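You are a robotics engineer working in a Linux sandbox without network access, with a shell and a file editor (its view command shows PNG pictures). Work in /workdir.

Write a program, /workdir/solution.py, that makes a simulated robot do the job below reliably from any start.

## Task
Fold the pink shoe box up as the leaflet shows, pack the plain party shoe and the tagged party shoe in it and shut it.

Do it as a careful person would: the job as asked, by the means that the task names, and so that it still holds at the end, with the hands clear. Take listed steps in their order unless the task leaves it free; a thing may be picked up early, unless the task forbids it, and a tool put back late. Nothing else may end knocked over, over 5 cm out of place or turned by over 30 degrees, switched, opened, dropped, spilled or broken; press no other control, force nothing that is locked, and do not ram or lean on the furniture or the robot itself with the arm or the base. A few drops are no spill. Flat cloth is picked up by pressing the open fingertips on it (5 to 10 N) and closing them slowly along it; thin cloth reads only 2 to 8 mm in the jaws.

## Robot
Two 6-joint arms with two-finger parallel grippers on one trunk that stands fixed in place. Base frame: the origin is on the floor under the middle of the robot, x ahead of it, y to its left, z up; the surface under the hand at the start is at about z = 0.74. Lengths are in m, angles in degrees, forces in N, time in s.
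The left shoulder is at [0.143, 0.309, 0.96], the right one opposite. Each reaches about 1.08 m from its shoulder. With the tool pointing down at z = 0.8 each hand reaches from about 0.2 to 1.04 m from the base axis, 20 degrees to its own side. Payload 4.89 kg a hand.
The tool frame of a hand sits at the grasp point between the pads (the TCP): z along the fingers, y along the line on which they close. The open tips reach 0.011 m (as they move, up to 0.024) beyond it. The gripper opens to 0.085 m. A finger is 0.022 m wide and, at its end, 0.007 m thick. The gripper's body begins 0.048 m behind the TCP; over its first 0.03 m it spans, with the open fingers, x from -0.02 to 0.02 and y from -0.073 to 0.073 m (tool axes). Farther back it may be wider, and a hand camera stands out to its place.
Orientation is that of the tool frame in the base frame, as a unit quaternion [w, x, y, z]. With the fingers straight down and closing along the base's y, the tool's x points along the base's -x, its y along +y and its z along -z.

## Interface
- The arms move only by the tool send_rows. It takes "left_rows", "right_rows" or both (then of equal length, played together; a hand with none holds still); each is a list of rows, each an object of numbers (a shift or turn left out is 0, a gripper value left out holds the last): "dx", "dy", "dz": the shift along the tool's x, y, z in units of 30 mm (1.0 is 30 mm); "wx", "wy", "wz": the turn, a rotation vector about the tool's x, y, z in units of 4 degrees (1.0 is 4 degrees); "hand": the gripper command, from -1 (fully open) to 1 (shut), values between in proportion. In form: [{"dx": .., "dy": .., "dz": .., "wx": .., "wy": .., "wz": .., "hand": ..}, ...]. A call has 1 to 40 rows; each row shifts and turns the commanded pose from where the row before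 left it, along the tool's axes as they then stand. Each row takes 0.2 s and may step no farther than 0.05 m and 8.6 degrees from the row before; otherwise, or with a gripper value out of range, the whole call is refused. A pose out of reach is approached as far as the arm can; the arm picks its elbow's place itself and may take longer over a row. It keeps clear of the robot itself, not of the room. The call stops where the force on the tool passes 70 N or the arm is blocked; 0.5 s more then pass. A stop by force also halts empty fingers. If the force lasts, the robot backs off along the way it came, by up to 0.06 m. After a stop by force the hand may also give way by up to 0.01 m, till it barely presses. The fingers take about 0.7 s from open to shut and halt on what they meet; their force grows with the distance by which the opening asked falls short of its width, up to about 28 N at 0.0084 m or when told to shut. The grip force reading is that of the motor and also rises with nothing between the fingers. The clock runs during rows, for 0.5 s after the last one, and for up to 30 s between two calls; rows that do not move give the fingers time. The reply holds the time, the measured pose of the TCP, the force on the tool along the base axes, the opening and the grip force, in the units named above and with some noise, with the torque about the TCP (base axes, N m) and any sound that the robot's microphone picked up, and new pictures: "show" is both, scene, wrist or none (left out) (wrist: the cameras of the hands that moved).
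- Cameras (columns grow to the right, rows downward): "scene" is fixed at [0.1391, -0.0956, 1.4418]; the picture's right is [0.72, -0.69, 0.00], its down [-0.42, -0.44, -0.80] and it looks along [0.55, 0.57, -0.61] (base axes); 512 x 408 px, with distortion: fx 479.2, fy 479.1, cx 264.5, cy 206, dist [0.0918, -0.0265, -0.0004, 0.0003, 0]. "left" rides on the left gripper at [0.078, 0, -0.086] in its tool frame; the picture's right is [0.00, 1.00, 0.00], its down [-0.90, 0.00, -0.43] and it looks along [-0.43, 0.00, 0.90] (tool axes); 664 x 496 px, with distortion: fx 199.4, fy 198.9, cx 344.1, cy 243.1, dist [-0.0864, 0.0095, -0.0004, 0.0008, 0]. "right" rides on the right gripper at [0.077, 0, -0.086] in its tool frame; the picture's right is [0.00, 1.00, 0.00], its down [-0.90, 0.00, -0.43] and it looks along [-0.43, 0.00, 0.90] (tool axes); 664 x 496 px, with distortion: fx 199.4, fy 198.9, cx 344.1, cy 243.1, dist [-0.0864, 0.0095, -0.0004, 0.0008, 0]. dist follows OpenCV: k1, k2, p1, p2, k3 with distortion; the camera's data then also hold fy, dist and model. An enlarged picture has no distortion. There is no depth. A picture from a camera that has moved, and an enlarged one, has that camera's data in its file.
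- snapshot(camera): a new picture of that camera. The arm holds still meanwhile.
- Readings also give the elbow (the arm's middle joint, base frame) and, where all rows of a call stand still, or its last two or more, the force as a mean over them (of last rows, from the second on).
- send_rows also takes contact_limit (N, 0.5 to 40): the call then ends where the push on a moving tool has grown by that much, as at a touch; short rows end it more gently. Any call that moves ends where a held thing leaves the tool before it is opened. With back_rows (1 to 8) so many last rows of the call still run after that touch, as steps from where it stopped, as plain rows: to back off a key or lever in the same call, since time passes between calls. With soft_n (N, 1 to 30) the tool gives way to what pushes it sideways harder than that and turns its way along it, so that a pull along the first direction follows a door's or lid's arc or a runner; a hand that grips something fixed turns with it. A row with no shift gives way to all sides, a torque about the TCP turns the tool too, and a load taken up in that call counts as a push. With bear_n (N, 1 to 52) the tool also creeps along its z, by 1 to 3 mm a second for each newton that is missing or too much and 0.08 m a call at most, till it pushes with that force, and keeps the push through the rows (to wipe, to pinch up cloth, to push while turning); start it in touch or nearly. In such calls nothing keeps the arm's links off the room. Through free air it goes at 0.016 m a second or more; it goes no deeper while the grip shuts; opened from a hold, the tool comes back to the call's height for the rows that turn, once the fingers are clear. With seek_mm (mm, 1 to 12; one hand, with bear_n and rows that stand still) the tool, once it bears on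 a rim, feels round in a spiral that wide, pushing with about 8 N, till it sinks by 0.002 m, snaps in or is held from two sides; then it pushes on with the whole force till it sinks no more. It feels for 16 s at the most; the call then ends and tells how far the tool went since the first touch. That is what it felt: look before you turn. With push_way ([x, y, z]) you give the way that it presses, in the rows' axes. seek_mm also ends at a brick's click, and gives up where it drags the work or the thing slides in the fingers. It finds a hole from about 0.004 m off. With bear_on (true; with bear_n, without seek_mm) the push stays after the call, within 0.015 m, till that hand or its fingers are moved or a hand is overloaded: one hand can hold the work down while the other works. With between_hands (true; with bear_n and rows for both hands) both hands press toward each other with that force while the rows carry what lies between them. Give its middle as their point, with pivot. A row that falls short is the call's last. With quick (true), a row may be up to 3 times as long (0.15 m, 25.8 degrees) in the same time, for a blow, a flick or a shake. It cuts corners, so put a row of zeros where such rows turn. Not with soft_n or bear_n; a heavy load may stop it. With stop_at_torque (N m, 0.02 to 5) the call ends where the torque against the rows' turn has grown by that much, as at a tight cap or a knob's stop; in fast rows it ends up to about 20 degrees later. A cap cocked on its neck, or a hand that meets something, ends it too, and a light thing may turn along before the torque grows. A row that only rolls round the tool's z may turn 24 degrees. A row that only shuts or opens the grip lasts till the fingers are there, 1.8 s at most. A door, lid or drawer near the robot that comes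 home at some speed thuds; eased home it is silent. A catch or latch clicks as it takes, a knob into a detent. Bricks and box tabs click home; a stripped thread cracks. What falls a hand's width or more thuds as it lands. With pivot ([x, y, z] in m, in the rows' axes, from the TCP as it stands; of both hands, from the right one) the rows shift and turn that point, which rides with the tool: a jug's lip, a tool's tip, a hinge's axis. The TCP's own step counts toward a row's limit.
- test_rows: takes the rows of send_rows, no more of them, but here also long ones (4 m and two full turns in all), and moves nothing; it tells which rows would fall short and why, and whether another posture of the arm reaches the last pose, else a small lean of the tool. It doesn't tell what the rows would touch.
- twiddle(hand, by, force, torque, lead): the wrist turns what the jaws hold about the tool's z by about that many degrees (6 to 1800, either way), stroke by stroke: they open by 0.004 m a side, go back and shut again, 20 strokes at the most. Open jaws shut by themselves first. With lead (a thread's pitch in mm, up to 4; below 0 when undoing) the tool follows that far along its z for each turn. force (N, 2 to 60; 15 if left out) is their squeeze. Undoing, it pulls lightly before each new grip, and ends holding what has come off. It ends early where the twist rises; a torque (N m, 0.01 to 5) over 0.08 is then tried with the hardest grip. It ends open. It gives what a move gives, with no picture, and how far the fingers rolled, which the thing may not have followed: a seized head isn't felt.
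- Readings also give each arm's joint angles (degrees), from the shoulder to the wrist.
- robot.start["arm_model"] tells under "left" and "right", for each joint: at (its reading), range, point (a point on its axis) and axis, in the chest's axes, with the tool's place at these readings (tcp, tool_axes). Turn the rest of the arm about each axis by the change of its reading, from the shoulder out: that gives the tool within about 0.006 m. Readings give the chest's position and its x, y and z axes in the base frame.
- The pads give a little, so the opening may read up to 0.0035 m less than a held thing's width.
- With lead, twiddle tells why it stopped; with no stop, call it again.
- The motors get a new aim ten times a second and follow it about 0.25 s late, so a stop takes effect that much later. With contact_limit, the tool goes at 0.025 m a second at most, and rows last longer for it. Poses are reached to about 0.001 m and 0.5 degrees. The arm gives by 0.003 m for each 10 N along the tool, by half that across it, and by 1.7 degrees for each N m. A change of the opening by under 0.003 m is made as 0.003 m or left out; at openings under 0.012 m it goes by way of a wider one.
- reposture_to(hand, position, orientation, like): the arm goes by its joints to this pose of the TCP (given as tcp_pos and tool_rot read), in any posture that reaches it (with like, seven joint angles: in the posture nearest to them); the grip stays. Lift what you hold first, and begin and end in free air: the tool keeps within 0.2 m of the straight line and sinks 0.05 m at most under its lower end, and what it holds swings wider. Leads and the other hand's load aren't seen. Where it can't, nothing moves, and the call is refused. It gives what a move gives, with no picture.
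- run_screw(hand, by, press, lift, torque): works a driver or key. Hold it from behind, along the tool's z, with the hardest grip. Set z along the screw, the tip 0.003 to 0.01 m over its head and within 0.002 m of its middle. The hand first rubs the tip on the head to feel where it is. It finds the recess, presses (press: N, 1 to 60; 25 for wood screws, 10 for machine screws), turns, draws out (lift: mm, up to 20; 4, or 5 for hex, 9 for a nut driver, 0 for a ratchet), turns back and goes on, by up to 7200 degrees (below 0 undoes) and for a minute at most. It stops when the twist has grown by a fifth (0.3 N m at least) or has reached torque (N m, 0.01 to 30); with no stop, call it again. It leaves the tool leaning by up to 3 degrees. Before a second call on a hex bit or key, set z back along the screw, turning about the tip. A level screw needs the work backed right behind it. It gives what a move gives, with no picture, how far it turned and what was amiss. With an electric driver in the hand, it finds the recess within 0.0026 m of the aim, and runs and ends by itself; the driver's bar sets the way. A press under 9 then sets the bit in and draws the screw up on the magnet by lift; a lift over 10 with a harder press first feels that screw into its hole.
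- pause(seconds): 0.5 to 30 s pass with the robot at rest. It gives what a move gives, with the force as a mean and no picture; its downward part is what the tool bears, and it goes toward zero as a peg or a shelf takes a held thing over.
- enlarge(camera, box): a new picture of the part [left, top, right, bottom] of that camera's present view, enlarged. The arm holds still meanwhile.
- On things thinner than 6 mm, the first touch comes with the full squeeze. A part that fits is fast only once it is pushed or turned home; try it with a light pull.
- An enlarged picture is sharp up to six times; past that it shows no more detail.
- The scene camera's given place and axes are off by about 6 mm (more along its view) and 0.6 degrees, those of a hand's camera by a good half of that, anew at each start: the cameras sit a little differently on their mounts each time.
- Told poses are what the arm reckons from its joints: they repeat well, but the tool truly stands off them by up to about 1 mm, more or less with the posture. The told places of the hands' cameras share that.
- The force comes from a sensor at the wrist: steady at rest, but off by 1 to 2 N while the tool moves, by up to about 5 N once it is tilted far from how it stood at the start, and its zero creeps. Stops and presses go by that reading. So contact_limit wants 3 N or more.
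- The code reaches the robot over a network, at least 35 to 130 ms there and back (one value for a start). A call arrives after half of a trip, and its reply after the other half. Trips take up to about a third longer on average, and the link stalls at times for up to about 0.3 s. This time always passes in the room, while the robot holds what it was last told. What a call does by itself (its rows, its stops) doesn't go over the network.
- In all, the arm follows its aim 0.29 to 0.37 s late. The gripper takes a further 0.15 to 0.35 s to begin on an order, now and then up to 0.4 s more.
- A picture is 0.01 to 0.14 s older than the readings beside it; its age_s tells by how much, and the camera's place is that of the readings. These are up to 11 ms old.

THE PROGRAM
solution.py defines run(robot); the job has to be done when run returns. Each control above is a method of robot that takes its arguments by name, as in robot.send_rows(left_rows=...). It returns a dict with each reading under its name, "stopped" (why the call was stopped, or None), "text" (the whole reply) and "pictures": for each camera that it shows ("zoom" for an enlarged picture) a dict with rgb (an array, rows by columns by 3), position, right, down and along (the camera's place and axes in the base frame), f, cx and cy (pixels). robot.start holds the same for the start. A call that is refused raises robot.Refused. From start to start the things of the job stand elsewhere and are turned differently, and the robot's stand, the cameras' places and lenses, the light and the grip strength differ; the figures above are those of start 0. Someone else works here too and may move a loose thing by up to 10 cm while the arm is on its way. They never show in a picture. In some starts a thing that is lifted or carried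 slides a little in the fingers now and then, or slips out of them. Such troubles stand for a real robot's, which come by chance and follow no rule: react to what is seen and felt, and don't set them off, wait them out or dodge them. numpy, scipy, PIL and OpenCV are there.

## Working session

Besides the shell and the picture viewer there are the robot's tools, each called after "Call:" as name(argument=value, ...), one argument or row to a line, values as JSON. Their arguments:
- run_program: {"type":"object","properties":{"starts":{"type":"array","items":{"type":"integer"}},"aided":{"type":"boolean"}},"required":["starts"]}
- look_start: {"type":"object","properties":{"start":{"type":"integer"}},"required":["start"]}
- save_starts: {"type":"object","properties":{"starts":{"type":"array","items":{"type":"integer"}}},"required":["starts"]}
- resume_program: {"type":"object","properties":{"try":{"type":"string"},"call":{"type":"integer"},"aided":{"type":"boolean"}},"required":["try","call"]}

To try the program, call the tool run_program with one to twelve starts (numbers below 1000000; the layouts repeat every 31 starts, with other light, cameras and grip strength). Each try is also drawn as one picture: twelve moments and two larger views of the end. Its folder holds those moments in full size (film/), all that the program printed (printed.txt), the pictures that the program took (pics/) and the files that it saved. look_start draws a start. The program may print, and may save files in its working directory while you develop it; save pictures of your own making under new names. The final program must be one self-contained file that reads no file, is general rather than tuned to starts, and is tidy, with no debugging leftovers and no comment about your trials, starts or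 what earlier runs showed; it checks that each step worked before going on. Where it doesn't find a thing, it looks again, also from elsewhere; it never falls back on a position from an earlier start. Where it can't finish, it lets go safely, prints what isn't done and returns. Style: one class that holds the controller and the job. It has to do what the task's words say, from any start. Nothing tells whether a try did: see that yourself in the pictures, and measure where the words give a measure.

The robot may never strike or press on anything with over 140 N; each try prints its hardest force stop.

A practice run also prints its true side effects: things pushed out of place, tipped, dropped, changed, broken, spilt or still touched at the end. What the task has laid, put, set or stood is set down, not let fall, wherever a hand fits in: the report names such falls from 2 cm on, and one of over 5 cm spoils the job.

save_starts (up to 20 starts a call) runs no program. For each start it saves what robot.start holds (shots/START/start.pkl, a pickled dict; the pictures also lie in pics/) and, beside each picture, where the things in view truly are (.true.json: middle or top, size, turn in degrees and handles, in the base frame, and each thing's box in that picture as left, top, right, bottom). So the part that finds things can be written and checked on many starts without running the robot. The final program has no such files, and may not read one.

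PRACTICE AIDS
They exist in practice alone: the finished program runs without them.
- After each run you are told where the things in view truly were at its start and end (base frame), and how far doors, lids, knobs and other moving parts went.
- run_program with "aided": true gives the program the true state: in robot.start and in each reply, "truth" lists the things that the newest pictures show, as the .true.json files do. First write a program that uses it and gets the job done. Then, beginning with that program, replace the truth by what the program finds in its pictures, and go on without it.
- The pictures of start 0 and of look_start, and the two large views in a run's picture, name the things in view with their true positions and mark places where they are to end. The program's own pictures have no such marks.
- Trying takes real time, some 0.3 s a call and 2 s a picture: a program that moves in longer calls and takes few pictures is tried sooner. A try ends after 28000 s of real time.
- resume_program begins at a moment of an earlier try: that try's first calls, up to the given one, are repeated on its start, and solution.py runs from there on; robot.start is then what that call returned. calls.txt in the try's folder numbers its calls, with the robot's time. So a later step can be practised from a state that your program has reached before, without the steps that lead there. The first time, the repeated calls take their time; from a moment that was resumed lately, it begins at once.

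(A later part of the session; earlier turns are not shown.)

```bash
cd /workdir/dev; wc -l core.py vision.py steps.py dbg.py; cat steps.py
```

```text
  272 core.py
  390 vision.py
  742 steps.py
  103 dbg.py
 1507 total
#CLASS
class Steps(Vision):
    # Handling the card

    def approach(self, hover):
        """Take hands to their hover poses; begin anew where the box has been moved meanwhile."""
        for _ in range(3):
            paths = hover()
            self.move(paths, wait=2)
            state = self.locate([self.snap(h) for h in HANDS if h not in self.busy])
            if state and np.abs(place_of(state) - place_of(self.state)).max() < 7:
                return
            self.park(*(side for side, h in HAND.items() if h in paths))
            self.look()
        self.move(hover())

    def hold(self, h, spot, axes, above):
        """Come from above a spot of the card, press on it, and check that the box lies where it was seen."""
        self.approach(lambda: {h: self.pose(spot + above, axes)})
        self.press(h, spot, axes, 40)
        if len(self.busy) < 2:
            self.look()
        if np.linalg.norm(self.tip(h) - spot) > 20:
            raise Halted('the box has been moved')

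    def attempt(self, step, *arguments):
        try:
            step(*arguments)
        except Halted:
            self.retreat()

    def achieve(self, step, done, failure):
        """Do a step, and again while its check fails."""
        for _ in range(3):
            self.attempt(step)
            if done():
                return
        raise RuntimeError(failure)

    def expect(self, angles):
        self.state.update(angles)
        self.loose.update(angles)

    def stands(self, name, least):
        self.look(name)
        return self.state[name] >= least

    def against(self, point, normal, axes):
        """The pose in which the shut fingertips touch the card, from the normal's side, at a point of its middle."""
        stand = 1.3 + 11 * abs(normal @ axes[:, 0]) + 5.5 * abs(normal @ axes[:, 1])
        return self.pose(point + stand * normal, axes)

    def push_arc(self, hinge, out, up, radius, angles, axes):
        """Poses that push a flap, which lies along out and folds toward up, through the angles."""
        return [self.against(hinge + radius * (cos(a) * out + sin(a) * up), sin(a) * out - cos(a) * up, axes)
                for a in angles]

    def hook_arc(self, hinge, out, length, depth, angles, axes):
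        """Poses that fold a flap up with a finger that leans outward and reaches so far under its free edge."""
        slope = np.degrees(np.arctan2(-axes[2, 2], -axes[:, 2] @ out)) + 7
        poses = []
        for a in angles:
            b = max(a, slope)
            edge = hinge + length * (cos(a) * out + sin(a) * Z)
            under = min(depth, (edge[2] - 8) / sin(b))
            poses.append(self.against(edge - under * (cos(b) * out + sin(b) * Z), sin(b) * out - cos(b) * Z, axes))
        return poses

    def lift_edge(self, h, hinge, out, length, axes, newtons, angle, least):
        """Lift the free edge of a flat flap by the friction of an upright finger that is pushed against it.

        The flap has come along where the finger feels at least so much less force once it has left the edge.
        """
        def at(r, z):
            return self.pose(hinge + (r + 11) * out + z * Z, axes)
        for newtons in (newtons, newtons + 3, newtons + 5):
            self.move({h: [at(length + 9, 40), at(length + 9, 7)]}, step=25, wait=2)
            rest = self.force(h)
            self.move({h: at(length + 9, -4)}, step=2, strict=False, contact_limit=3)
            low = self.tip(h)[2] - 0.5 if self.now['stopped'] else 1 + 4 * abs(axes[2, 1])
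            reach = length - newtons / 5
            if low > 9:
                raise Halted('something lies beside a flap')
            self.move({h: at(length + 9, low)})
            for _ in range(4):
                self.move({h: at(reach, low)}, step=2, wait=2)
                push = (self.force(h) - rest) @ out
                if push > newtons - 1.5:
                    break
                reach -= min(4, (newtons - push) / 3)
            centre = (self.tip(h) - hinge) @ out - 11 - length
            rise = np.r_[1:4, 4:10:1.5, 10:angle + 1:2.5]
            self.move({h: [at(centre + (reach - centre) * cos(a), low + (reach - centre) * sin(a)) for a in rise]})
            self.dwell(3)
            load = self.force(h); self.ang('lifted')
            self.move({h: at(length + 14, 0.9 * length * sin(angle))}, step=10, wait=5)
            self.resync(h)
            print(f'lifted {push:.1f} {load - self.force(h)} centre {centre:.1f} low {low:.1f}')
            if np.linalg.norm(load - self.force(h)) > least:
                return

    def on_front(self, lean=0.0):
        """The tip's place and the tool's axes for the left hand on the front wall; over shoes it takes only the rim."""
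        tilt = turn(V, np.clip(self.state['front'], 75, 90) - 90 + lean)
        return vec(-69, 35, 1.3) + (32 if self.packed is None else 48) * tilt @ Z, tilt @ tool(0, 0, 90)

    def pinch_front(self, lean=0.0):
        """Pinch the front wall with the left hand, and so lean it in by an angle."""
        for _ in range(3):
            (seen, _), (tip, axes), gap = self.on_front(), self.on_front(lean), 35 + lean
            self.approach(lambda: {'left': self.pose(seen - 90 * axes[:, 2], axes, gap)})
            self.move({'left': self.pose(seen, axes, gap)}, step=20)
            self.move({'left': self.pose(tip, axes)}, wait=3)
            if 1 < self.width('left') < 6:
                return tip, axes
            self.let_go(tip, axes)
            self.park(1)
            self.look()
        raise RuntimeError('the front wall cannot be gripped')

    def let_go(self, tip, axes, gap=26):
        self.move({'left': self.pose(tip, axes, gap)}, wait=3)
        self.move({'left': self.pose(tip - 70 * axes[:, 2], axes, gap)})

    def slide(self, goal):
        """Slide the box by its front wall; one that is loose and too near to the shoulder is first leaned in."""
        near = self.strain(1, self.pose(*self.on_front()))[1] > 10
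        lean = 106 - min(self.state['front'], 90) if near and 'front' in self.loose else 0
        self.pinch_front(lean)
        paths = {h: [] for h in HANDS}
        for *place, lean in np.linspace([*place_of(self.state), lean], [*goal, 0], 9):
            self.state.update(zip(PLACE, place))
            tip, axes = self.on_front(lean)
            paths['left'].append(self.pose(tip + Z, axes))
            paths['right'].append(self.lookout(-1))
        self.move(paths, step=16, wait=2, strict=False)
        self.let_go(tip, axes)
        self.park(1, -1)

    def room(self, box, zones, places):
        """How far the middle lines of shoes at the places keep from the zones (u, u, v, v) of a box's place."""
        zones, (x, y, _, heading, _) = np.reshape(zones, (-1, 2, 2)), np.reshape(places, (-1, 5)).T
        along = vec(-62, -20, 20, 58)[:, None]
        points = np.dstack([x + along * cos(heading), y + along * sin(heading)])
        local = ((points - box[:2]) @ turn(Z, box[2])[:2, :2])[:, :, None]
        beyond = np.maximum(zones[..., 0] - local, local - zones[..., 1])
        return (np.linalg.norm(np.maximum(beyond, 0), axis=-1) + np.minimum(beyond.max(-1), 0)).min(0)

    def arrange(self, goal, zones, extremes, left=400, right=220, depth=320, due=None):
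        """Slide the box toward a goal, so that the zones are free of shoes and the extremes within reach.

        Each extreme is a side, a place for that hand's fingertips and the tool's two leans. The box's middle keeps
        the distances given from the table's left and right edge, and no more than depth from its front edge. Behind
        the shoe of the side that is due there has to be room for the hand as well.
        """
        table, views = self.table, self.look()
        extremes = [(side, tip, tool(*leans)) for side, tip, *leans in extremes]
        for side in self.shoes:
            self.spot_shoe(side, views, 1.45)

        def score(state):
            origin, axes = vec(state['x'], state['y'], TABLE), turn(Z, state['angle'])
            places = [*self.shoes.values(), *(behind_heel(self.shoes[side]) for side in self.shoes if side == due)]
            crowding = (38 - self.room(place_of(state), zones, places)).max(0, initial=0)
            strain = np.ravel([self.strain(side, (origin + axes @ (tip - 24 * hand[:, 2]), axes @ hand, 0))
                               for side, tip, hand in extremes])
            u, v, _ = (origin - table['origin']) @ table['axes']
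            overhang = np.maximum((table['front'] + 120 - u, u - table['front'] - depth,
                                   v + left - table['left'], table['right'] + right - v), 0)
            bearing = np.mean([np.degrees(np.arctan2(*(origin - p)[1::-1])) for p in self.shoulders.values()])
            away = np.abs(place_of(state) - goal - max(bearing, 0) * Z) / (35, 35, 6)
            hazard = (crowding @ crowding + strain @ strain) / 50 + overhang @ overhang / 10
            return -away @ np.minimum(away, 4) - hazard
        for _ in range(6):
            starts = ({**self.state, 'angle': self.state['angle'] + a} for a in (0, -20, 20))
            best = max((climb(score, start, dict(x=24, y=24, angle=6), 4) for start in starts), key=score)
            way = np.linspace(place_of(self.state), place_of(best), 5)
            print('arrange', goal, way[0], round(score(self.state), 1), '->', way[-1], round(score(best), 1), self.room(way[-1], zones, [*self.shoes.values()]).min(1, initial=999), 0)
            rooms = {side: self.room(way[-1], zones, place).min(initial=99) for side, place in self.shoes.items()}
            if min(rooms.values(), default=99) < 26:
                self.set_aside(min(rooms, key=rooms.get), zones, way)
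            elif score(best) - score(self.state) > 1.5:
                self.attempt(self.slide, way[-1])
            else:
                return
            self.look()

    # Folding the tray

    def front_ways(self, side, steep):
        """How the hand of a side best lifts the front wall's edge and hooks under it, and the other holds the base.

        Close to its own shoulder, a hand has to lean steeply to its side.
        """
        lifts = [(85, 32)] if steep else [(-25, 0), (85, 20)]
        hooks = [(80, 71, 52)] if steep else [(30 + a, a, 35) for a in (0, 15, 30, 45, 55)]
        lift = self.easiest(side, *(((-152, side * v, 0), tool(0.5, side * lean)) for v, lean in lifts))
        hook = self.easiest(side, *(((-155, side * v, 30), turn(Z, -side * a) @ tool(-lean, 0, 180 + 90 * side))
                                    for v, a, lean in hooks))
        hold = self.easiest(-side, *(((50, 0.55 * lift[0][1] - side * v, 2.6), tool(0, -side * lean))
                                     for v, lean in ((26, 30), (71, 35), (126, 40))))
        return lift, hook, hold

    def raise_front(self):
        """Lift the front wall's edge, reach under it and bend it over until it stands by itself."""
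        def cost(side, steep):
            ways = (edge, lifter), (start, hook), hold = self.front_ways(side, steep)
            work = [self.lookout(side), self.pose(edge + (0, 25 * side, 90), lifter), self.pose(edge - 10 * U, lifter),
                    self.pose(start - 5 * U, hook), self.pose(start - 22 * Z, hook), self.pose(start + 140 * U, hook)]
            strain = sum(self.strain(arm, self.pose(*way)).sum() for arm, way in zip((side, side, -side), ways))
            return self.falls_short({HAND[side]: work, HAND[-side]: [self.pose(*hold)] * 6}), steep, strain - 10 * side
        side, steep = min(product(HAND, (False, True)), key=lambda choice: cost(*choice)); print('front', side, steep)
        h, ((edge, lifter), (start, hook), (spot, holder)) = HAND[side], self.front_ways(side, steep)
        hinge = vec(-69, start[1], 1.3)
        self.hold(HAND[-side], spot, holder, (0, -20 * side, 87))
        self.move({h: self.pose(edge + (0, 25 * side, 90), lifter)})
        if self.state['front'] < 15:
            self.lift_edge(h, edge + 83 * U, -U, 63, lifter, 18 + 2 * steep, 50, 3)
        self.move({h: [self.pose(start, hook), self.pose(start + (10, 0, -22), hook)]})
        self.move({h: self.hook_arc(hinge, -U, 63, 15, range(10, 131, 10), hook)}, step=7)
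        self.move({h: self.push_arc(hinge, -U, Z, 50, (140, 150, 160), hook)}, step=5)
        self.dwell(12); self.say('front bent'); self.ang()
        self.expect({'front': 88, 'left front ear': -27, 'right front ear': -27})
        self.move({h: [*self.push_arc(hinge, -U, Z, 50, (140, 120, 100, 80, 70), hook),
                       self.pose(start + (50, 0, 70), hook)]}, step=12)
        self.shift(HAND[-side], vec(0, -40 * side, 100))
        self.park(1, -1)

    def raise_back(self):
        """Bring the right hand under the lid, and with it bend the back wall over until it stands by itself."""
        under = tool(4, -51, 120)

        def behind(angle, v=-58, radius=218, axes=under):
            return self.push_arc(vec(69, v, 1.3), U, Z, radius, [angle], axes)[0]
        if self.state['back'] < 35:
            tip, axes = self.pinch_front()
            self.move({'right': [self.pose((120, -130, 190), tool(0, -35, 150)), self.pose((285, -140, 150), under)]})
            pivot, tilts = vec(-67, 238, 0), [turn(U, -24 * k) @ turn(V, -5 * k) for k in np.linspace(0, 1, 5)]
            roll = [self.pose(pivot + tilt @ (tip - pivot), tilt @ axes) for tilt in tilts]
            self.move({'left': roll}, step=8, wait=1); self.heights()
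            self.move({'right': [self.pose((285, -115, 80), under), self.pose((285, -57, 40), under)]}, step=20); self.heights()
            self.move({'left': roll[::-1]}, step=8); self.heights()
            self.let_go(tip, axes, 56)
            spot, holder = self.easiest(1, *(((-15, -20, 2.6), tool(-20, lean)) for lean in (0, 15, 28)))
            self.move({'left': self.pose(spot + 97 * Z, holder)})
            self.press('left', spot, holder, 35)
            self.move({'right': [behind(a) for a in range(20, 106, 5)]}, step=20)
            self.dwell(4)
            self.move({'right': [behind(a) for a in range(100, 39, -10)]}, step=25)
            self.shift('left', 110 * Z)
        else:
            angle = min(self.state['back'] - 15, 45)
            self.move({'right': [self.pose((130, -260, 230), tool(0, -35, 150)), self.pose((270, -190, 170), under),
                                 behind(angle, -130), behind(angle)]})
        self.move({'left': self.pose((-10, 205, 100), tool(-25, 10, 135))})
        self.press('left', vec(-10, 205, 2.6), tool(-25, 10, 135), 35)
        sweep = [behind(a, 28 * k - 58, min(218, 52 + 7 * (138 - a)), tool(4 + 11 * k, 31 * k - 51, 120))
                 for a in range(48, 139, 10) for k in [np.interp(a, (88, 138), (0, 1))]]
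        self.move({'right': sweep[:-2]}, step=20)
        self.move({'right': sweep[-2:]}, step=8)
        self.move({'right': [behind(a, -30, 52, tool(15, -20, 120)) for a in (145, 152, 160, 168)]}, step=4)
< truncated lines 267-476 >
...1)
        if seen is None or np.abs(wrap(self.in_box(seen) - place)).max() > 15:
            raise Halted('a shoe is not where it was seen')
        return self.in_box(seen), lean, cant

    def lower(self, h, way, hand):
        """Lower the shoe by feel along a way; tells whether it came to the way's end."""
        path = [self.holding(place, hand) for place in way]
        self.move({h: path}, step=8, wait=1, retries=0, strict=False, contact_limit=6); self.say('down', [h])
        return self.measured(h)[0][2] < path[-1][0][2] + 10

    def put_in(self, side, u, height, hand):
        """Dip the shoe's toe into the box and bring it up to the far wall, then lower the heel.

        A shoe that sits too far forward in the fingers so pushes the box along under itself.
        """
        h, heading = HAND[side], -90 * side
        self.state = self.locate([self.snap(HAND[-side])]) or self.state
        dip = [(u, side * v, z, heading, 18) for v, z in ((35, 90), (35, 56), (-17, 52))]
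        self.move({h: self.holding(dip[0], hand)}, retries=0)
        if self.lower(h, dip[1:], hand):
            reached = self.in_base(dip)[-1]
            self.state = self.locate([self.snap(HAND[-side])]) or self.state
            v = self.in_box(reached)[1]
            self.lower(h, [(u, v + side * dv, z, heading, 0) for dv, z in ((5, 35), (15, 2.6 + height))], hand)

    def fetch(self, side, place, lean, cant):
        """Grip a shoe by its waist and lift it; tells whether it is so far off that only its heel is held."""
        h, gap, hand = HAND[side], 56 if place[2] > 1 else 80, tool(-lean, -cant)
        remote = self.strain(side, self.holding(place, hand))[0] > 20
        spot = place - 42 * remote * vec(cos(place[3]), sin(place[3]), 0, 0, 0)
        self.move({h: self.holding(spot, hand, gap, 45)}, wait=3 * (gap < 80))
        self.move({h: self.holding(spot, hand, gap)}, step=8, contact_limit=10)
        self.move({h: self.holding(spot, hand)}, wait=4); self.say('fetched', [h])
        if not 30 < self.width(h) < 54 or (place[2] < 1 and abs(self.slip(h, place)) > 25):
            raise Halted('a shoe is not gripped by its waist')
        self.move({h: self.holding(spot + (0, 0, 88 if at_box(spot) else 12, 0, 0), hand)}, retries=0)
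        return remote

    def leave_shoe(self, h):
        self.grip(h, max(54, self.width(h) + 9), 3)
        self.shift(h, 42 * Z, step=15)
        self.shift(h, 46 * Z - 10 * U, step=15)

    def put_down(self, h, way, hand):
        """Carry a shoe along a way and set it on the table at the way's end."""
        self.move({h: [self.holding(place, hand) for place in way]}, step=20, retries=0)
        self.lower(h, [(*way[-1][:2], -2, *way[-1][3:])], hand)

    def stow(self, side, place, u, height):
        """Carry a shoe round the lid's wing, across the side wall and down into the box.

        A shoe that can be reached only by its heel, or that stays on top of the box, is set down beside it.
        """
        place, lean, cant = self.hover_over(side, place)
        h, hand, heading = HAND[side], tool(-lean), -90 * side
        way = [(40, side * 255, 12, 0, 0), (-25, side * 235, 40, 0, 0), (-35, side * 190, 88, heading / 3, 0),
               (-30, side * 100, 88, heading, 0), (min(u, -12), side * 35, 88, heading, 0)]
        if self.fetch(side, place, lean, cant):
            self.put_down(h, way[:1], hand)
        else:
            self.carry(h, [self.holding(step, hand) for step in way[4 * at_box(place):]])
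            self.put_in(side, u, height, hand)
            if self.tip(h)[2] > 72:
                self.shift(h, 55 * Z, retries=0)
                self.put_down(h, np.array(way[3::-1]) + np.outer((40, 40, 40, 20), (0, 0, 1, 0, 0)), hand)
        self.leave_shoe(h)

    def set_aside(self, side, zones, way):
        """Move a shoe to a spot along the table's side edge that the zones do not touch on the box's way."""
        def cost(place):
            room = min(self.room(box, zones, place).min() for box in way)
            return self.strain(side, self.holding(self.in_box(place), tool(-30))).sum() + 2 * max(60 - room, 0)
        h, table = HAND[side], self.table
        v = table['left'] - 130 if side > 0 else table['right'] + 65
        spot = self.in_box(min((vec(*table['origin'] + table['axes'] @ (u, v, 0), table['angle'], 0)
                                for u in np.arange(table['front'] + 250, table['back'] - 110, 15)), key=cost))
        print('aside', self.shoes[side], self.in_base([spot])[0], cost(self.in_base([spot])[0]))
        try:
            place, lean, cant = self.hover_over(side, self.in_box(self.shoes[side]))
            lean = max(lean, self.stance(side, spot)[0])
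            self.fetch(side, place, lean, cant)
            self.put_down(h, [spot + (0, 0, 12, 0, 0)], tool(-lean, -cant))
            self.leave_shoe(h)
        except Halted:
            self.release(h)
        self.spot_shoe(side, [self.snap(h)], 1.2)
        self.park(side)

    def carry(self, h, path):
        self.move({h: path}, step=20, wait=2, retries=0)

    def release(self, h):
        """Open a hand and lift it; a shoe that it still holds is first set down by feel."""
        if self.width(h) > self.gap[h] + 25:
            self.shift(h, -self.tip(h)[2] * Z, step=8, contact_limit=6)
        self.grip(h, max(56, self.gap[h]))
        self.shift(h, 100 * Z)

    def pack(self, side, u, height):
        place = None
        for _ in range(8):
            try:
                self.stow(side, self.seek_shoe(side) if place is None else place, u, height)
            except Halted:
                self.release(HAND[side])
            self.park(side)
            place = self.shoe_in_box(self.look()); self.shoe_truth()
            if self.seated(place, u - 12):
                self.shoes.pop(side, None)
                return
            if place is not None:
                place = self.stray_shoe()
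        raise RuntimeError('a shoe is not in the box')

    def at_back(self):
        """Whether the first shoe stands at the back wall; from then on it is left out of the search for shoes."""
        place = self.shoe_in_box(self.look())
        self.packed = place if self.seated(place, 24) else None
        return self.packed is not None

    def push_back(self):
        """Open the fingers between the front wall and the first shoe, which so slides to the back wall."""
        axes = tool(7, 0, 90)
        self.approach(lambda: {'left': self.pose((-44, 0, 125), tool(0, 0, 90))})
        self.move({'left': [self.pose((-44, 0, 60), axes), self.pose((-48, 0, 21), axes)]}, step=15, contact_limit=10)
        self.move({'left': [self.pose((gap / 2 - 48, 0, 21 - gap / 15), axes, gap) for gap in range(6, 64, 7)]}, wait=3); self.say('spread')
        self.move({'left': self.pose((-20, 0, 19), axes, 40)}, wait=2)
        self.move({'left': self.pose((-30, 0, 125), tool(0, 0, 90), 40)})
        self.park(1)

    # Shutting the lid

    def fold_tuck(self):
        """Pinch the tuck flap and twist it toward the box."""
        def at(angle, gap=0.0, reach=27, down=0.0, aside=0.0):
            tilt = turn(V, -angle)
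            return self.pose(vec(72, aside, 198.8 - down) + reach * tilt @ Z, tilt @ tool(0, 0, 90), gap)
        self.approach(lambda: {'left': self.pose((-10, 170, 250), tool(-10, 5, 120), 60)})
        self.move({'left': [at(8, 60, aside=135), at(8, 60)]})
        self.move({'left': at(8)}, wait=3)
        self.move({'left': [at(a, down=1.5) for a in range(16, 89, 9)]}, spin=5, strict=False)
        self.dwell(12); self.say('tuck')
        self.expect({'tuck': 47})
        self.move({'left': [at(a, down=0.5) for a in range(79, 54, -8)]}, spin=5)
        self.move({'left': at(55, 40)}, wait=3)
        self.move({'left': at(55, 40, 85)})
        self.park(1)

    def wing_grip(self, side, wing, lid=0.0, gap=0.0, back=0.0):
        """The pose of a hand that pinches a wing of the lid."""
        twist, shut = turn(Z, side * wing), turn(V, -lid)
        axes = twist @ tool(0, side * 25, 180 - 90 * side)
        tip = vec(0, side * 97, 72) + twist @ (side * 38 * V) - back * axes[:, 2]
        return self.pose(LID_HINGE + shut @ tip - np.interp(lid, (0, 15), (0.5, 2)) * Z, shut @ axes, gap)

    def enter_wings(self):
        """Pinch both wings, twist them in and lower the lid by them until they are between the side walls."""
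        def both(*poses):
            return {h: [self.wing_grip(side, *pose) for pose in poses] for side, h in HAND.items()}
        self.approach(lambda: {h: self.pose((0, side * 190, 220), tool(0, side * 15, 180 - 60 * side), 50)
                               for side, h in HAND.items()})
        wing, lid = np.mean([self.state[h + ' wing'] for h in HANDS]), self.state['lid']
        self.move(both((wing, lid, 50, 70), (wing, lid, 50)), step=18)
        self.move(both((wing, lid)), wait=3)
        self.expect({'left wing': 50, 'right wing': 50})
        if not all(1 < self.width(h) < 6 for h in HANDS):
            raise Halted('a wing is not gripped')
        self.move(both(*((wing, a) for a in np.linspace(lid, 0, 6)), *((a,) for a in np.linspace(wing, 95, 6))), spin=5); self.say('wings'); self.ang()
        self.move(both(*((np.interp(a, (30, 45), (95, 90)), a) for a in range(0, 46, 5))), spin=3); self.say('lid'); self.ang()

    def leave_wing(self, side):
        self.move({HAND[side]: self.wing_grip(side, 90, 45, 18)}, wait=3)
        self.move({HAND[side]: self.wing_grip(side, 90, 45, 18, 75)}, step=15)

    def claw(self, lid, tuck, gap, lift=0.0):
        """The pose of the left hand with one fingertip on the tuck flap and the other over the lid."""
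        along = turn(V, -lid - tuck) @ Z
        finger = LID_HINGE + turn(V, -lid) @ vec(0, 20, 134.5) + 27 * along + 3.3 * np.cross(V, along) + lift * Z
        return self.pose(finger + (gap / 2 + 2) * turn(V, -31) @ U, tool(-31, 0, 90), gap)

    def lid_push(self, lid, gap, lift=0.0):
        """The pose of the left hand with its far fingertip on the lid."""
        finger = LID_HINGE + turn(V, -lid) @ vec(1.3, 20, 108) + lift * Z
        return self.pose(finger - gap / 2 * turn(V, -31) @ U, tool(-31, 0, 90), gap)

    def enter_tuck(self):
        """Take the lid over from the wings, back the box with the right hand and steer the flap into it."""
        stop = tool(8, -10, 330)
        self.leave_wing(1)
        self.move({'left': self.pose((-150, 120, 190), tool(-50, 8, 150))}, wait=2)
        self.state.update({'lid': 45, 'left wing': 88, 'right wing': 88})
        self.loose, self.busy = set(), {'right'}
        self.look()
        self.move({'left': [self.pose((-100, 50, 210), tool(-31, 0, 90), 50), self.claw(45, 47, 50, 20)]})
        self.move({'left': self.claw(45, 47, 50)}, step=8, wait=1); self.say('touch')
        self.leave_wing(-1); self.ang('right free')
        self.move({'right': [self.pose((-90, -200, 140), tool(-33, -18, 200)),
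                             self.pose((20, -200, 150), tool(0, -8, 270)),
                             *(self.pose(tip, stop) for tip in ((115, -170, 110), (105, -10, 60), (97, -10, 38)))]})
        self.move({'right': self.pose((80, -10, 38), stop)}, step=5); self.say('stop'); self.ang()
        tip_in = ((48, 58, 50), (52, 70, 50), (55, 82, 50))
        curl = ((57, 95, 46), (58, 108, 38), (60, 121, 30))
        sink = ((65, 120, 31), (70, 116, 34))
        for phase in (tip_in, curl, sink):
            self.move({'left': [self.claw(*angles) for angles in phase]}, step=5, wait=1); self.say('tuck'); self.ang()
        self.move({'left': [self.lid_push(70 + k / 2, 34 + 4 * k) for k in range(1, 6)]}, wait=2); self.say('open'); self.ang()
        self.move({'right': [self.pose((105, -10, 50), stop), self.pose((105, -60, 190), tool(0, -10, 300))]})
        self.park(-1)

    def close_lid(self):
        if self.state['lid'] < 45:
            self.enter_wings()
            self.enter_tuck()
        elif self.state['tuck'] > 75:
            self.approach(lambda: {'left': self.lid_push(60, 54, 30)})
        else:
            raise RuntimeError('the tuck flap is outside the box')
        self.move({'left': [self.lid_push(lid, 54) for lid in (74, 78, 82, 86, 89, 92)]}, step=5); self.say('shut'); self.ang()
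        self.dwell(10)
        self.move({'left': self.lid_push(92, 54, 80)}, step=8)

    def is_shut(self):
        """Look across the lid from both sides: it has to lie flat, its flap inside."""
        self.move({h: self.viewpoint(side, (-50, side * 160, 165), tool(-43, side * 20, 180 - 25 * side))
                   for side, h in HAND.items()}, wait=2, strict=False)
        flaps = {'lid': 90, 'tuck': 90, 'left wing': 88, 'right wing': 88}
        self.expect(flaps)
        views = self.look(*flaps)
        self.park(1, -1); print('excess', [self.excess({**self.state, **flaps}, view) for view in views])
        return min(self.excess({**self.state, **flaps}, view) for view in views) < 12

    # The job

    def walls(self):
        self.achieve(self.raise_front, lambda: self.stands('front', 65), 'the front wall does not stand')
        self.arrange((630, 10, -45), [FLAPS, EARS_OUT, LID, TUCK],
                     [(-1, (285, -140, 150), 4, -51), (-1, (285, -57, 40), 4, -51), (-1, (87, -30, 51), 45, -30),
                      (1, (-15, -20, 100), -20, 28), (1, (-69, 35, 32), 0, 0)], depth=180)
        self.achieve(self.raise_back, lambda: self.stands('back', 80), 'the back wall does not stand')

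    def right_side(self):
        self.build_side(-1)

    def left_side(self):
        self.build_side(1)

    def shoes_in(self):
        self.pack(1, -5, 0)
        self.achieve(self.push_back, self.at_back, 'the first shoe is not at the back')
        self.pack(-1, -29, 8)

    def shut(self):
        self.arrange((575, -10, -22), [],
                     [(1, (-160, 120, 190), -50, 8), (1, (-88, 97, 112), -70, 0), (1, (35, 0, 198), -91, 0),
                      (-1, (-105, -150, 130), -45, -10), (-1, (95, -10, 60), 8, -10)], left=430, right=155)
        self.achieve(self.fold_tuck, lambda: self.stands('tuck', 30), 'the tuck flap is not folded')
        self.achieve(self.close_lid, self.is_shut, 'the lid is not shut')

    def work(self):
        stages = [(self.calibrate, 'finding the blank'), (self.walls, 'the front and back walls'),
                  (self.right_side, 'the right wall'), (self.left_side, 'the left wall'),
                  (self.shoes_in, 'packing the shoes'), (self.shut, 'shutting the lid')]
        try:
            while stages:
                stages[0][0]()
                del stages[0]
            print('The box is folded, packed and shut.')
        except (RuntimeError, ValueError, self.robot.Refused) as error:
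            print(f'Stopped: {error}. Not done: {", ".join(name for _, name in stages)}.')
            with suppress(RuntimeError, self.robot.Refused):
                self.retreat()
```

```bash
cd /workdir/dev; sed -n 265,480p steps.py
```

```text
        self.move({'right': back + [self.pose((130, -190, 70), tool(30, -30, 120)),
                                    self.pose((90, -250, 190), tool(0, -30, 150))]}, step=20)
        self.shift('left', 110 * Z)
        self.park(1, -1)

    def face(self, side):
        """Slide the box to where a side wall can be folded."""
        if side < 0:
            self.arrange((640, 0, -46), [FLAPS, EARS_OUT, (-45, 40, -330, -230)],
                         [(-1, (15, -265, 50), -16, -34), (-1, (-20, -105, 110), -37, 0),
                          (-1, (127, -179, 76), 4, -27), (-1, (-118, -190, 120), -12, -15), (1, (-4, 40, 3), 0, 15)])
        else:
            self.arrange((590, -20, -22), [(-70, 70, -112, 241), (-132, 135, 0, 185), (-45, 40, 230, 330)],
                         [(1, (15, 265, 50), -16, 34), (1, (127, 179, 76), 4, 27), (-1, (-4, -40, 36), 0, -15)],
                         left=455)

    def hold_base(self, side):
        """See to it that a hand holds the box down, at a place where the other can fold its wall."""
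        if not self.busy:
            self.face(-side)
        if HAND[side] not in self.busy:
            self.hold(HAND[side], vec(-4, side * 40, 2.6), tool(0, side * 15, 180 - 90 * side), (-36, side * 50, 117))

    def leave_base(self, side):
        self.shift(HAND[side], 25 * Z)
        self.shift(HAND[side], vec(-35, side * 40, 95))
        self.park(side)

    def ear_path(self, side, end, angles):
        hinge, poses = vec(end * 69, side * 105, 24), []
        for a in angles:
            if end > 0:
                axes = tool(np.interp(a, (-30, 60), (4, -23)), side * np.interp(a, (40, 110), (27, 15)),
                            180 - side * np.interp(a, (40, 100), (90, 0)))
                radius = np.interp(a, (40, 90), (60, 46))
            else:
                axes = tool(np.interp(a, (70, 130), (-12, 5)), side * 15)
                radius = np.interp(a, (0, 70), (54, 46))
            poses += self.push_arc(hinge, side * V, -end * U, radius, [a], axes)
        return poses

    def fold_ear(self, side, end, name):
        """Bend an ear so far in that it springs back to the line of the side wall."""
        self.hold_base(-side)
        h, out, up, ahead = HAND[side], side * self.axes @ V, 75 * Z, self.axes @ U
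        path = self.ear_path(side, end, range(-50 - 10 * (end > 0), 161, 10))
        p, axes, _ = path[0]
        self.move({h: [(p + 1.6 * up + 65 * out - 50 * (end + 1) * ahead, axes, 0), (p + 0.7 * up + 55 * out, axes, 0),
                       (p + 25 * out, axes, 0), path[0]]})
        self.move({h: path}, step=12)
        self.dwell(10); self.say('ear')
        self.expect({name: 88})
        back = self.ear_path(side, end, range(150, 89, -10))
        p, axes, _ = back[-1]
        self.move({h: back + [(p + 28 * out, axes, 0), (p + 45 * out + up - 20 * ahead, axes, 0)]}, step=15)
        self.park(side)

    def roll_path(self, side):
        """Poses in which one finger stands a side wall up and rolls it over while the other comes to lie behind it."""
        out, poses = side * V, []

        def way(angle):
            return cos(angle) * out + sin(angle) * Z

        def add(point, facing, lean, slant, gap=0, behind=None):
            axes, across, normal = turn(U, -side * lean) @ tool(-slant), way(-lean), way(facing - 90)
            finger = point + slant * U + normal * (1.3 + 11 * abs(normal @ axes[:, 0]) + 2.5 * abs(normal @ across))
            if behind:
                gap = (109.6 + behind - finger @ out) / cos(lean) - 3.5
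            poses.append(self.pose(finger + (3.5 + gap / 2) * across, axes, gap))
        for outer, top, inner, radius, *hand in (
                (0, 0, 40, 27, 35, 15), (6, 5, 48, 26, 35, 15), (18, 8, 52, 26, 35, 15), (32, 8, 54, 26, 33, 20),
                (46, 8, 54, 27, 30, 26, 10), (60, 8, 54, 28, 27, 32, 25), (75, 8, 54, 29, 24, 37, 40),
                (90, 10, 55, 31, 20, 37, 55), (90, 30, 55, 33, 20, 37, 50), (90, 48, 56, 35, 18, 37, 0, 12),
                (90, 65, 57, 37, 13, 37, 0, 9), (90, 78, 60, 39, 7, 37, 0, 6), (90, 86, 68, 40, 2, 37, 0, 4),
                (90, 88, 79, 40, 0, 37, 0, 2)):
            facing = outer + top + inner
            crease = 108.3 * out + 1.3 * Z + 63.2 * way(outer) + 6.7 * way(outer + top)
            add(crease + radius * way(facing), facing, *hand)
        return poses

    def fold_side(self, side):
        """Stand a side wall up, roll it over the ears and press it down until its tabs click."""
        h, lifter, astride = HAND[side], tool(camera=270), tool(-37)
        self.hold_base(-side)
        self.move({h: self.pose((-4, side * 250, 110), lifter)})
        self.lift_edge(h, vec(-4, side * 177, 0), side * V, 61.2, lifter, 15, 68, 0.8); self.ang('rest')
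        path = self.roll_path(side)
        axes = self.axes.T @ path[0][1]
        self.move({h: [self.pose((15, side * 265, 50), axes), self.pose((15, side * 245, 14), axes), path[0]]}, step=15)
        self.move({h: path[1:8]}, step=10)
        self.move({h: path[8:]}, step=5); self.ang('rolled')
        self.move({h: self.pose((37, side * 105, 26), astride, 14)}, wait=2)
        self.leave_base(-side)
        self.busy.add(h)
        self.clicks = 0
        self.expect({f'{h} {part}': 90 for part in ('outer', 'top', 'inner')})
        for gap, newtons in ((7.5, 40), (4.5, 50), (7.5, 52), (1, 52)):
            self.grip(h, gap)
            self.bear(h, newtons, 4); self.say(f'pressed {self.clicks}', [h]); self.ang()
            if self.clicks:
                break
        else:
            self.hold_base(-side)
        self.move({h: self.pose(self.tip(h) + 3 * Z, astride, 26)}, wait=3)
        self.move({h: self.pose((-20, side * 105, 110), astride, 26)})
        self.park(side)

    def locked(self, h):
        """Whether a side wall stands rolled over; from then on it holds the ears and the other walls square."""
        parts = [f'{h} {part}' for part in ('outer', 'top', 'inner')]
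        self.state.update(dict.fromkeys(parts, 90))
        if self.stands(parts[0], 80):
            fixed = ['front', 'back', f'{h} front ear', f'{h} back ear', *parts]
            self.state.update(dict.fromkeys(fixed, 90))
            self.loose -= set(fixed)
            return True
        self.expect(dict.fromkeys(parts, self.state[parts[0]]))
        self.look(*parts)
        return False

    def build_side(self, side):
        h = HAND[side]
        for end, name in ((1, h + ' back ear'), (-1, h + ' front ear')):
            self.achieve(lambda: self.fold_ear(side, end, name), lambda: self.stands(name, 50),
                         f'the {name} does not stay in')
        self.achieve(lambda: self.fold_side(side), lambda: self.locked(h), f'the {h} wall is not locked')
        if self.busy:
            self.leave_base(-side)

    # Packing the shoes

    def holding(self, place, hand, gap=0.0, back=0.0):
        """The pose of a hand, with the axes given in the shoe's own, that holds by its waist a shoe at a place."""
        place = vec(*place)
        shoe = turn(Z, place[3]) @ turn(V, place[4])
        axes = shoe @ hand
        return self.pose(place[:3] + shoe @ vec(-8, 0, 18) - back * axes[:, 2], axes, 46)[:2] + (gap,)

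    def stance(self, side, place):
        """The least lean toward the heel, and cant, with which an arm reaches a shoe and then the box."""
        def cost(lean, cant):
            poses = (self.holding(place, tool(-lean, -cant)),
                     self.holding(place + (0, 0, 50, 0, 0), tool(-lean, -cant), back=60),
                     self.holding((-20, -17 * side, 52, -90 * side, 18), tool(-lean)))
            return abs(lean - place[4]) + 2 * cant + np.max([self.strain(side, pose) for pose in poses], 0).sum()
        return min(product(range(15, 50, 5), range(0, 25, 5)), key=lambda angles: cost(*angles))

    def shoe_in_box(self, views):
        """The place of a shoe, other than the one packed before, that is in the box or on a side wall, or None."""
        level, leaning = product((-16, 0, 16), [2.6], [0]), product((-60, -45, -30, 30, 45, 60), [35], (-25, 25))
        places = [(u, v, z, heading, pitch) for v, z, pitch in (*level, *leaning)
                  for u, heading in product(range(-40, 41, 8), (-105, -90, -75, 75, 90, 105))]
        place = self.find_shoe(views, self.in_base(places), 0.8)
        return None if place is None else self.in_box(place)

    def seated(self, place, least):
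        """Whether a shoe stands lengthwise on the floor of the box, at least so far toward its back."""
        if place is None or place[0] < least:
            return False
        return (np.abs(np.abs(place[1:]) - (0, 2.6, 90, 0)) < (22, 3, 20, 9)).all()

    def make_room(self, side):
        self.arrange((620, 0, -42), [TRAY], [(-1, (-29, -8, 100), 0, -15), (1, (-25, 235, 58), -40, 0)], due=side)

    def stray_shoe(self):
        """The place of a shoe that lies in, on or against the box, as seen from four sides, or None."""
        views = self.look()
        for side, h in HAND.items():
            self.move({h: self.viewpoint(side, (-45, side * 50, 215), tool(-20))}, wait=2, strict=False)
            views.append(self.snap(h))
            self.park(side)
        places = [(u, v, z, heading, pitch)
                  for u, v, heading in product(range(-90, 51, 14), range(-168, 169, 14), range(0, 360, 20))
                  for z, pitch in ((2, 0), (35, -25), (35, 25), (48, -38), (48, 38), (66, 0))]
        place = self.find_shoe(views, self.in_base(places), 0.9)
        return None if place is None else self.in_box(place)

    def seek_shoe(self, side):
        """Look for a shoe on its side of the table, from several places if need be; draw the box away if it is near."""
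        h, views = HAND[side], []
        self.make_room(side)
        for u, v, lean in ((130, 270, 25), (-20, 260, 10), (200, 230, 10)):
            self.move({h: self.viewpoint(side, (u, side * v, 275), tool(-lean))}, wait=2, strict=False)
            views.append(self.snap(h))
            found = self.spot_shoe(side, views, 1.2)
            if found is not None:
                if self.room(place_of(self.state), [TRAY], [found, behind_heel(found)]).min() > 10:
                    return self.in_box(found)
                break
        self.park(side)
        stray = self.stray_shoe()
        if stray is not None and (found is None or stray[2] > 12):
            return stray
        if found is None:
            raise RuntimeError('a shoe cannot be found')
        self.make_room(side)
        return self.in_box(self.shoes[side])

    def hover_over(self, side, place):
        """Hover over a shoe and check that it is still there; returns its place and the stance."""
        lean, cant = self.stance(side, place); print('stance', lean, cant)
        way = [self.holding(place + (0, 0, 50, 0, 0), tool(-lean, -cant), 80, back) for back in (130, 60)]
        self.move({HAND[side]: way}, wait=2, strict=False)
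        if place[2] > 1:
            return place, lean, cant
        seen = self.find_shoe([self.snap(HAND[side])], self.in_base([place]), 1.1)
        if seen is None or np.abs(wrap(self.in_box(seen) - place)).max() > 15:
            raise Halted('a shoe is not where it was seen')
        return self.in_box(seen), lean, cant

    def lower(self, h, way, hand):
        """Lower the shoe by feel along a way; tells whether it came to the way's end."""
        path = [self.holding(place, hand) for place in way]
        self.move({h: path}, step=8, wait=1, retries=0, strict=False, contact_limit=6); self.say('down', [h])
        return self.measured(h)[0][2] < path[-1][0][2] + 10
```

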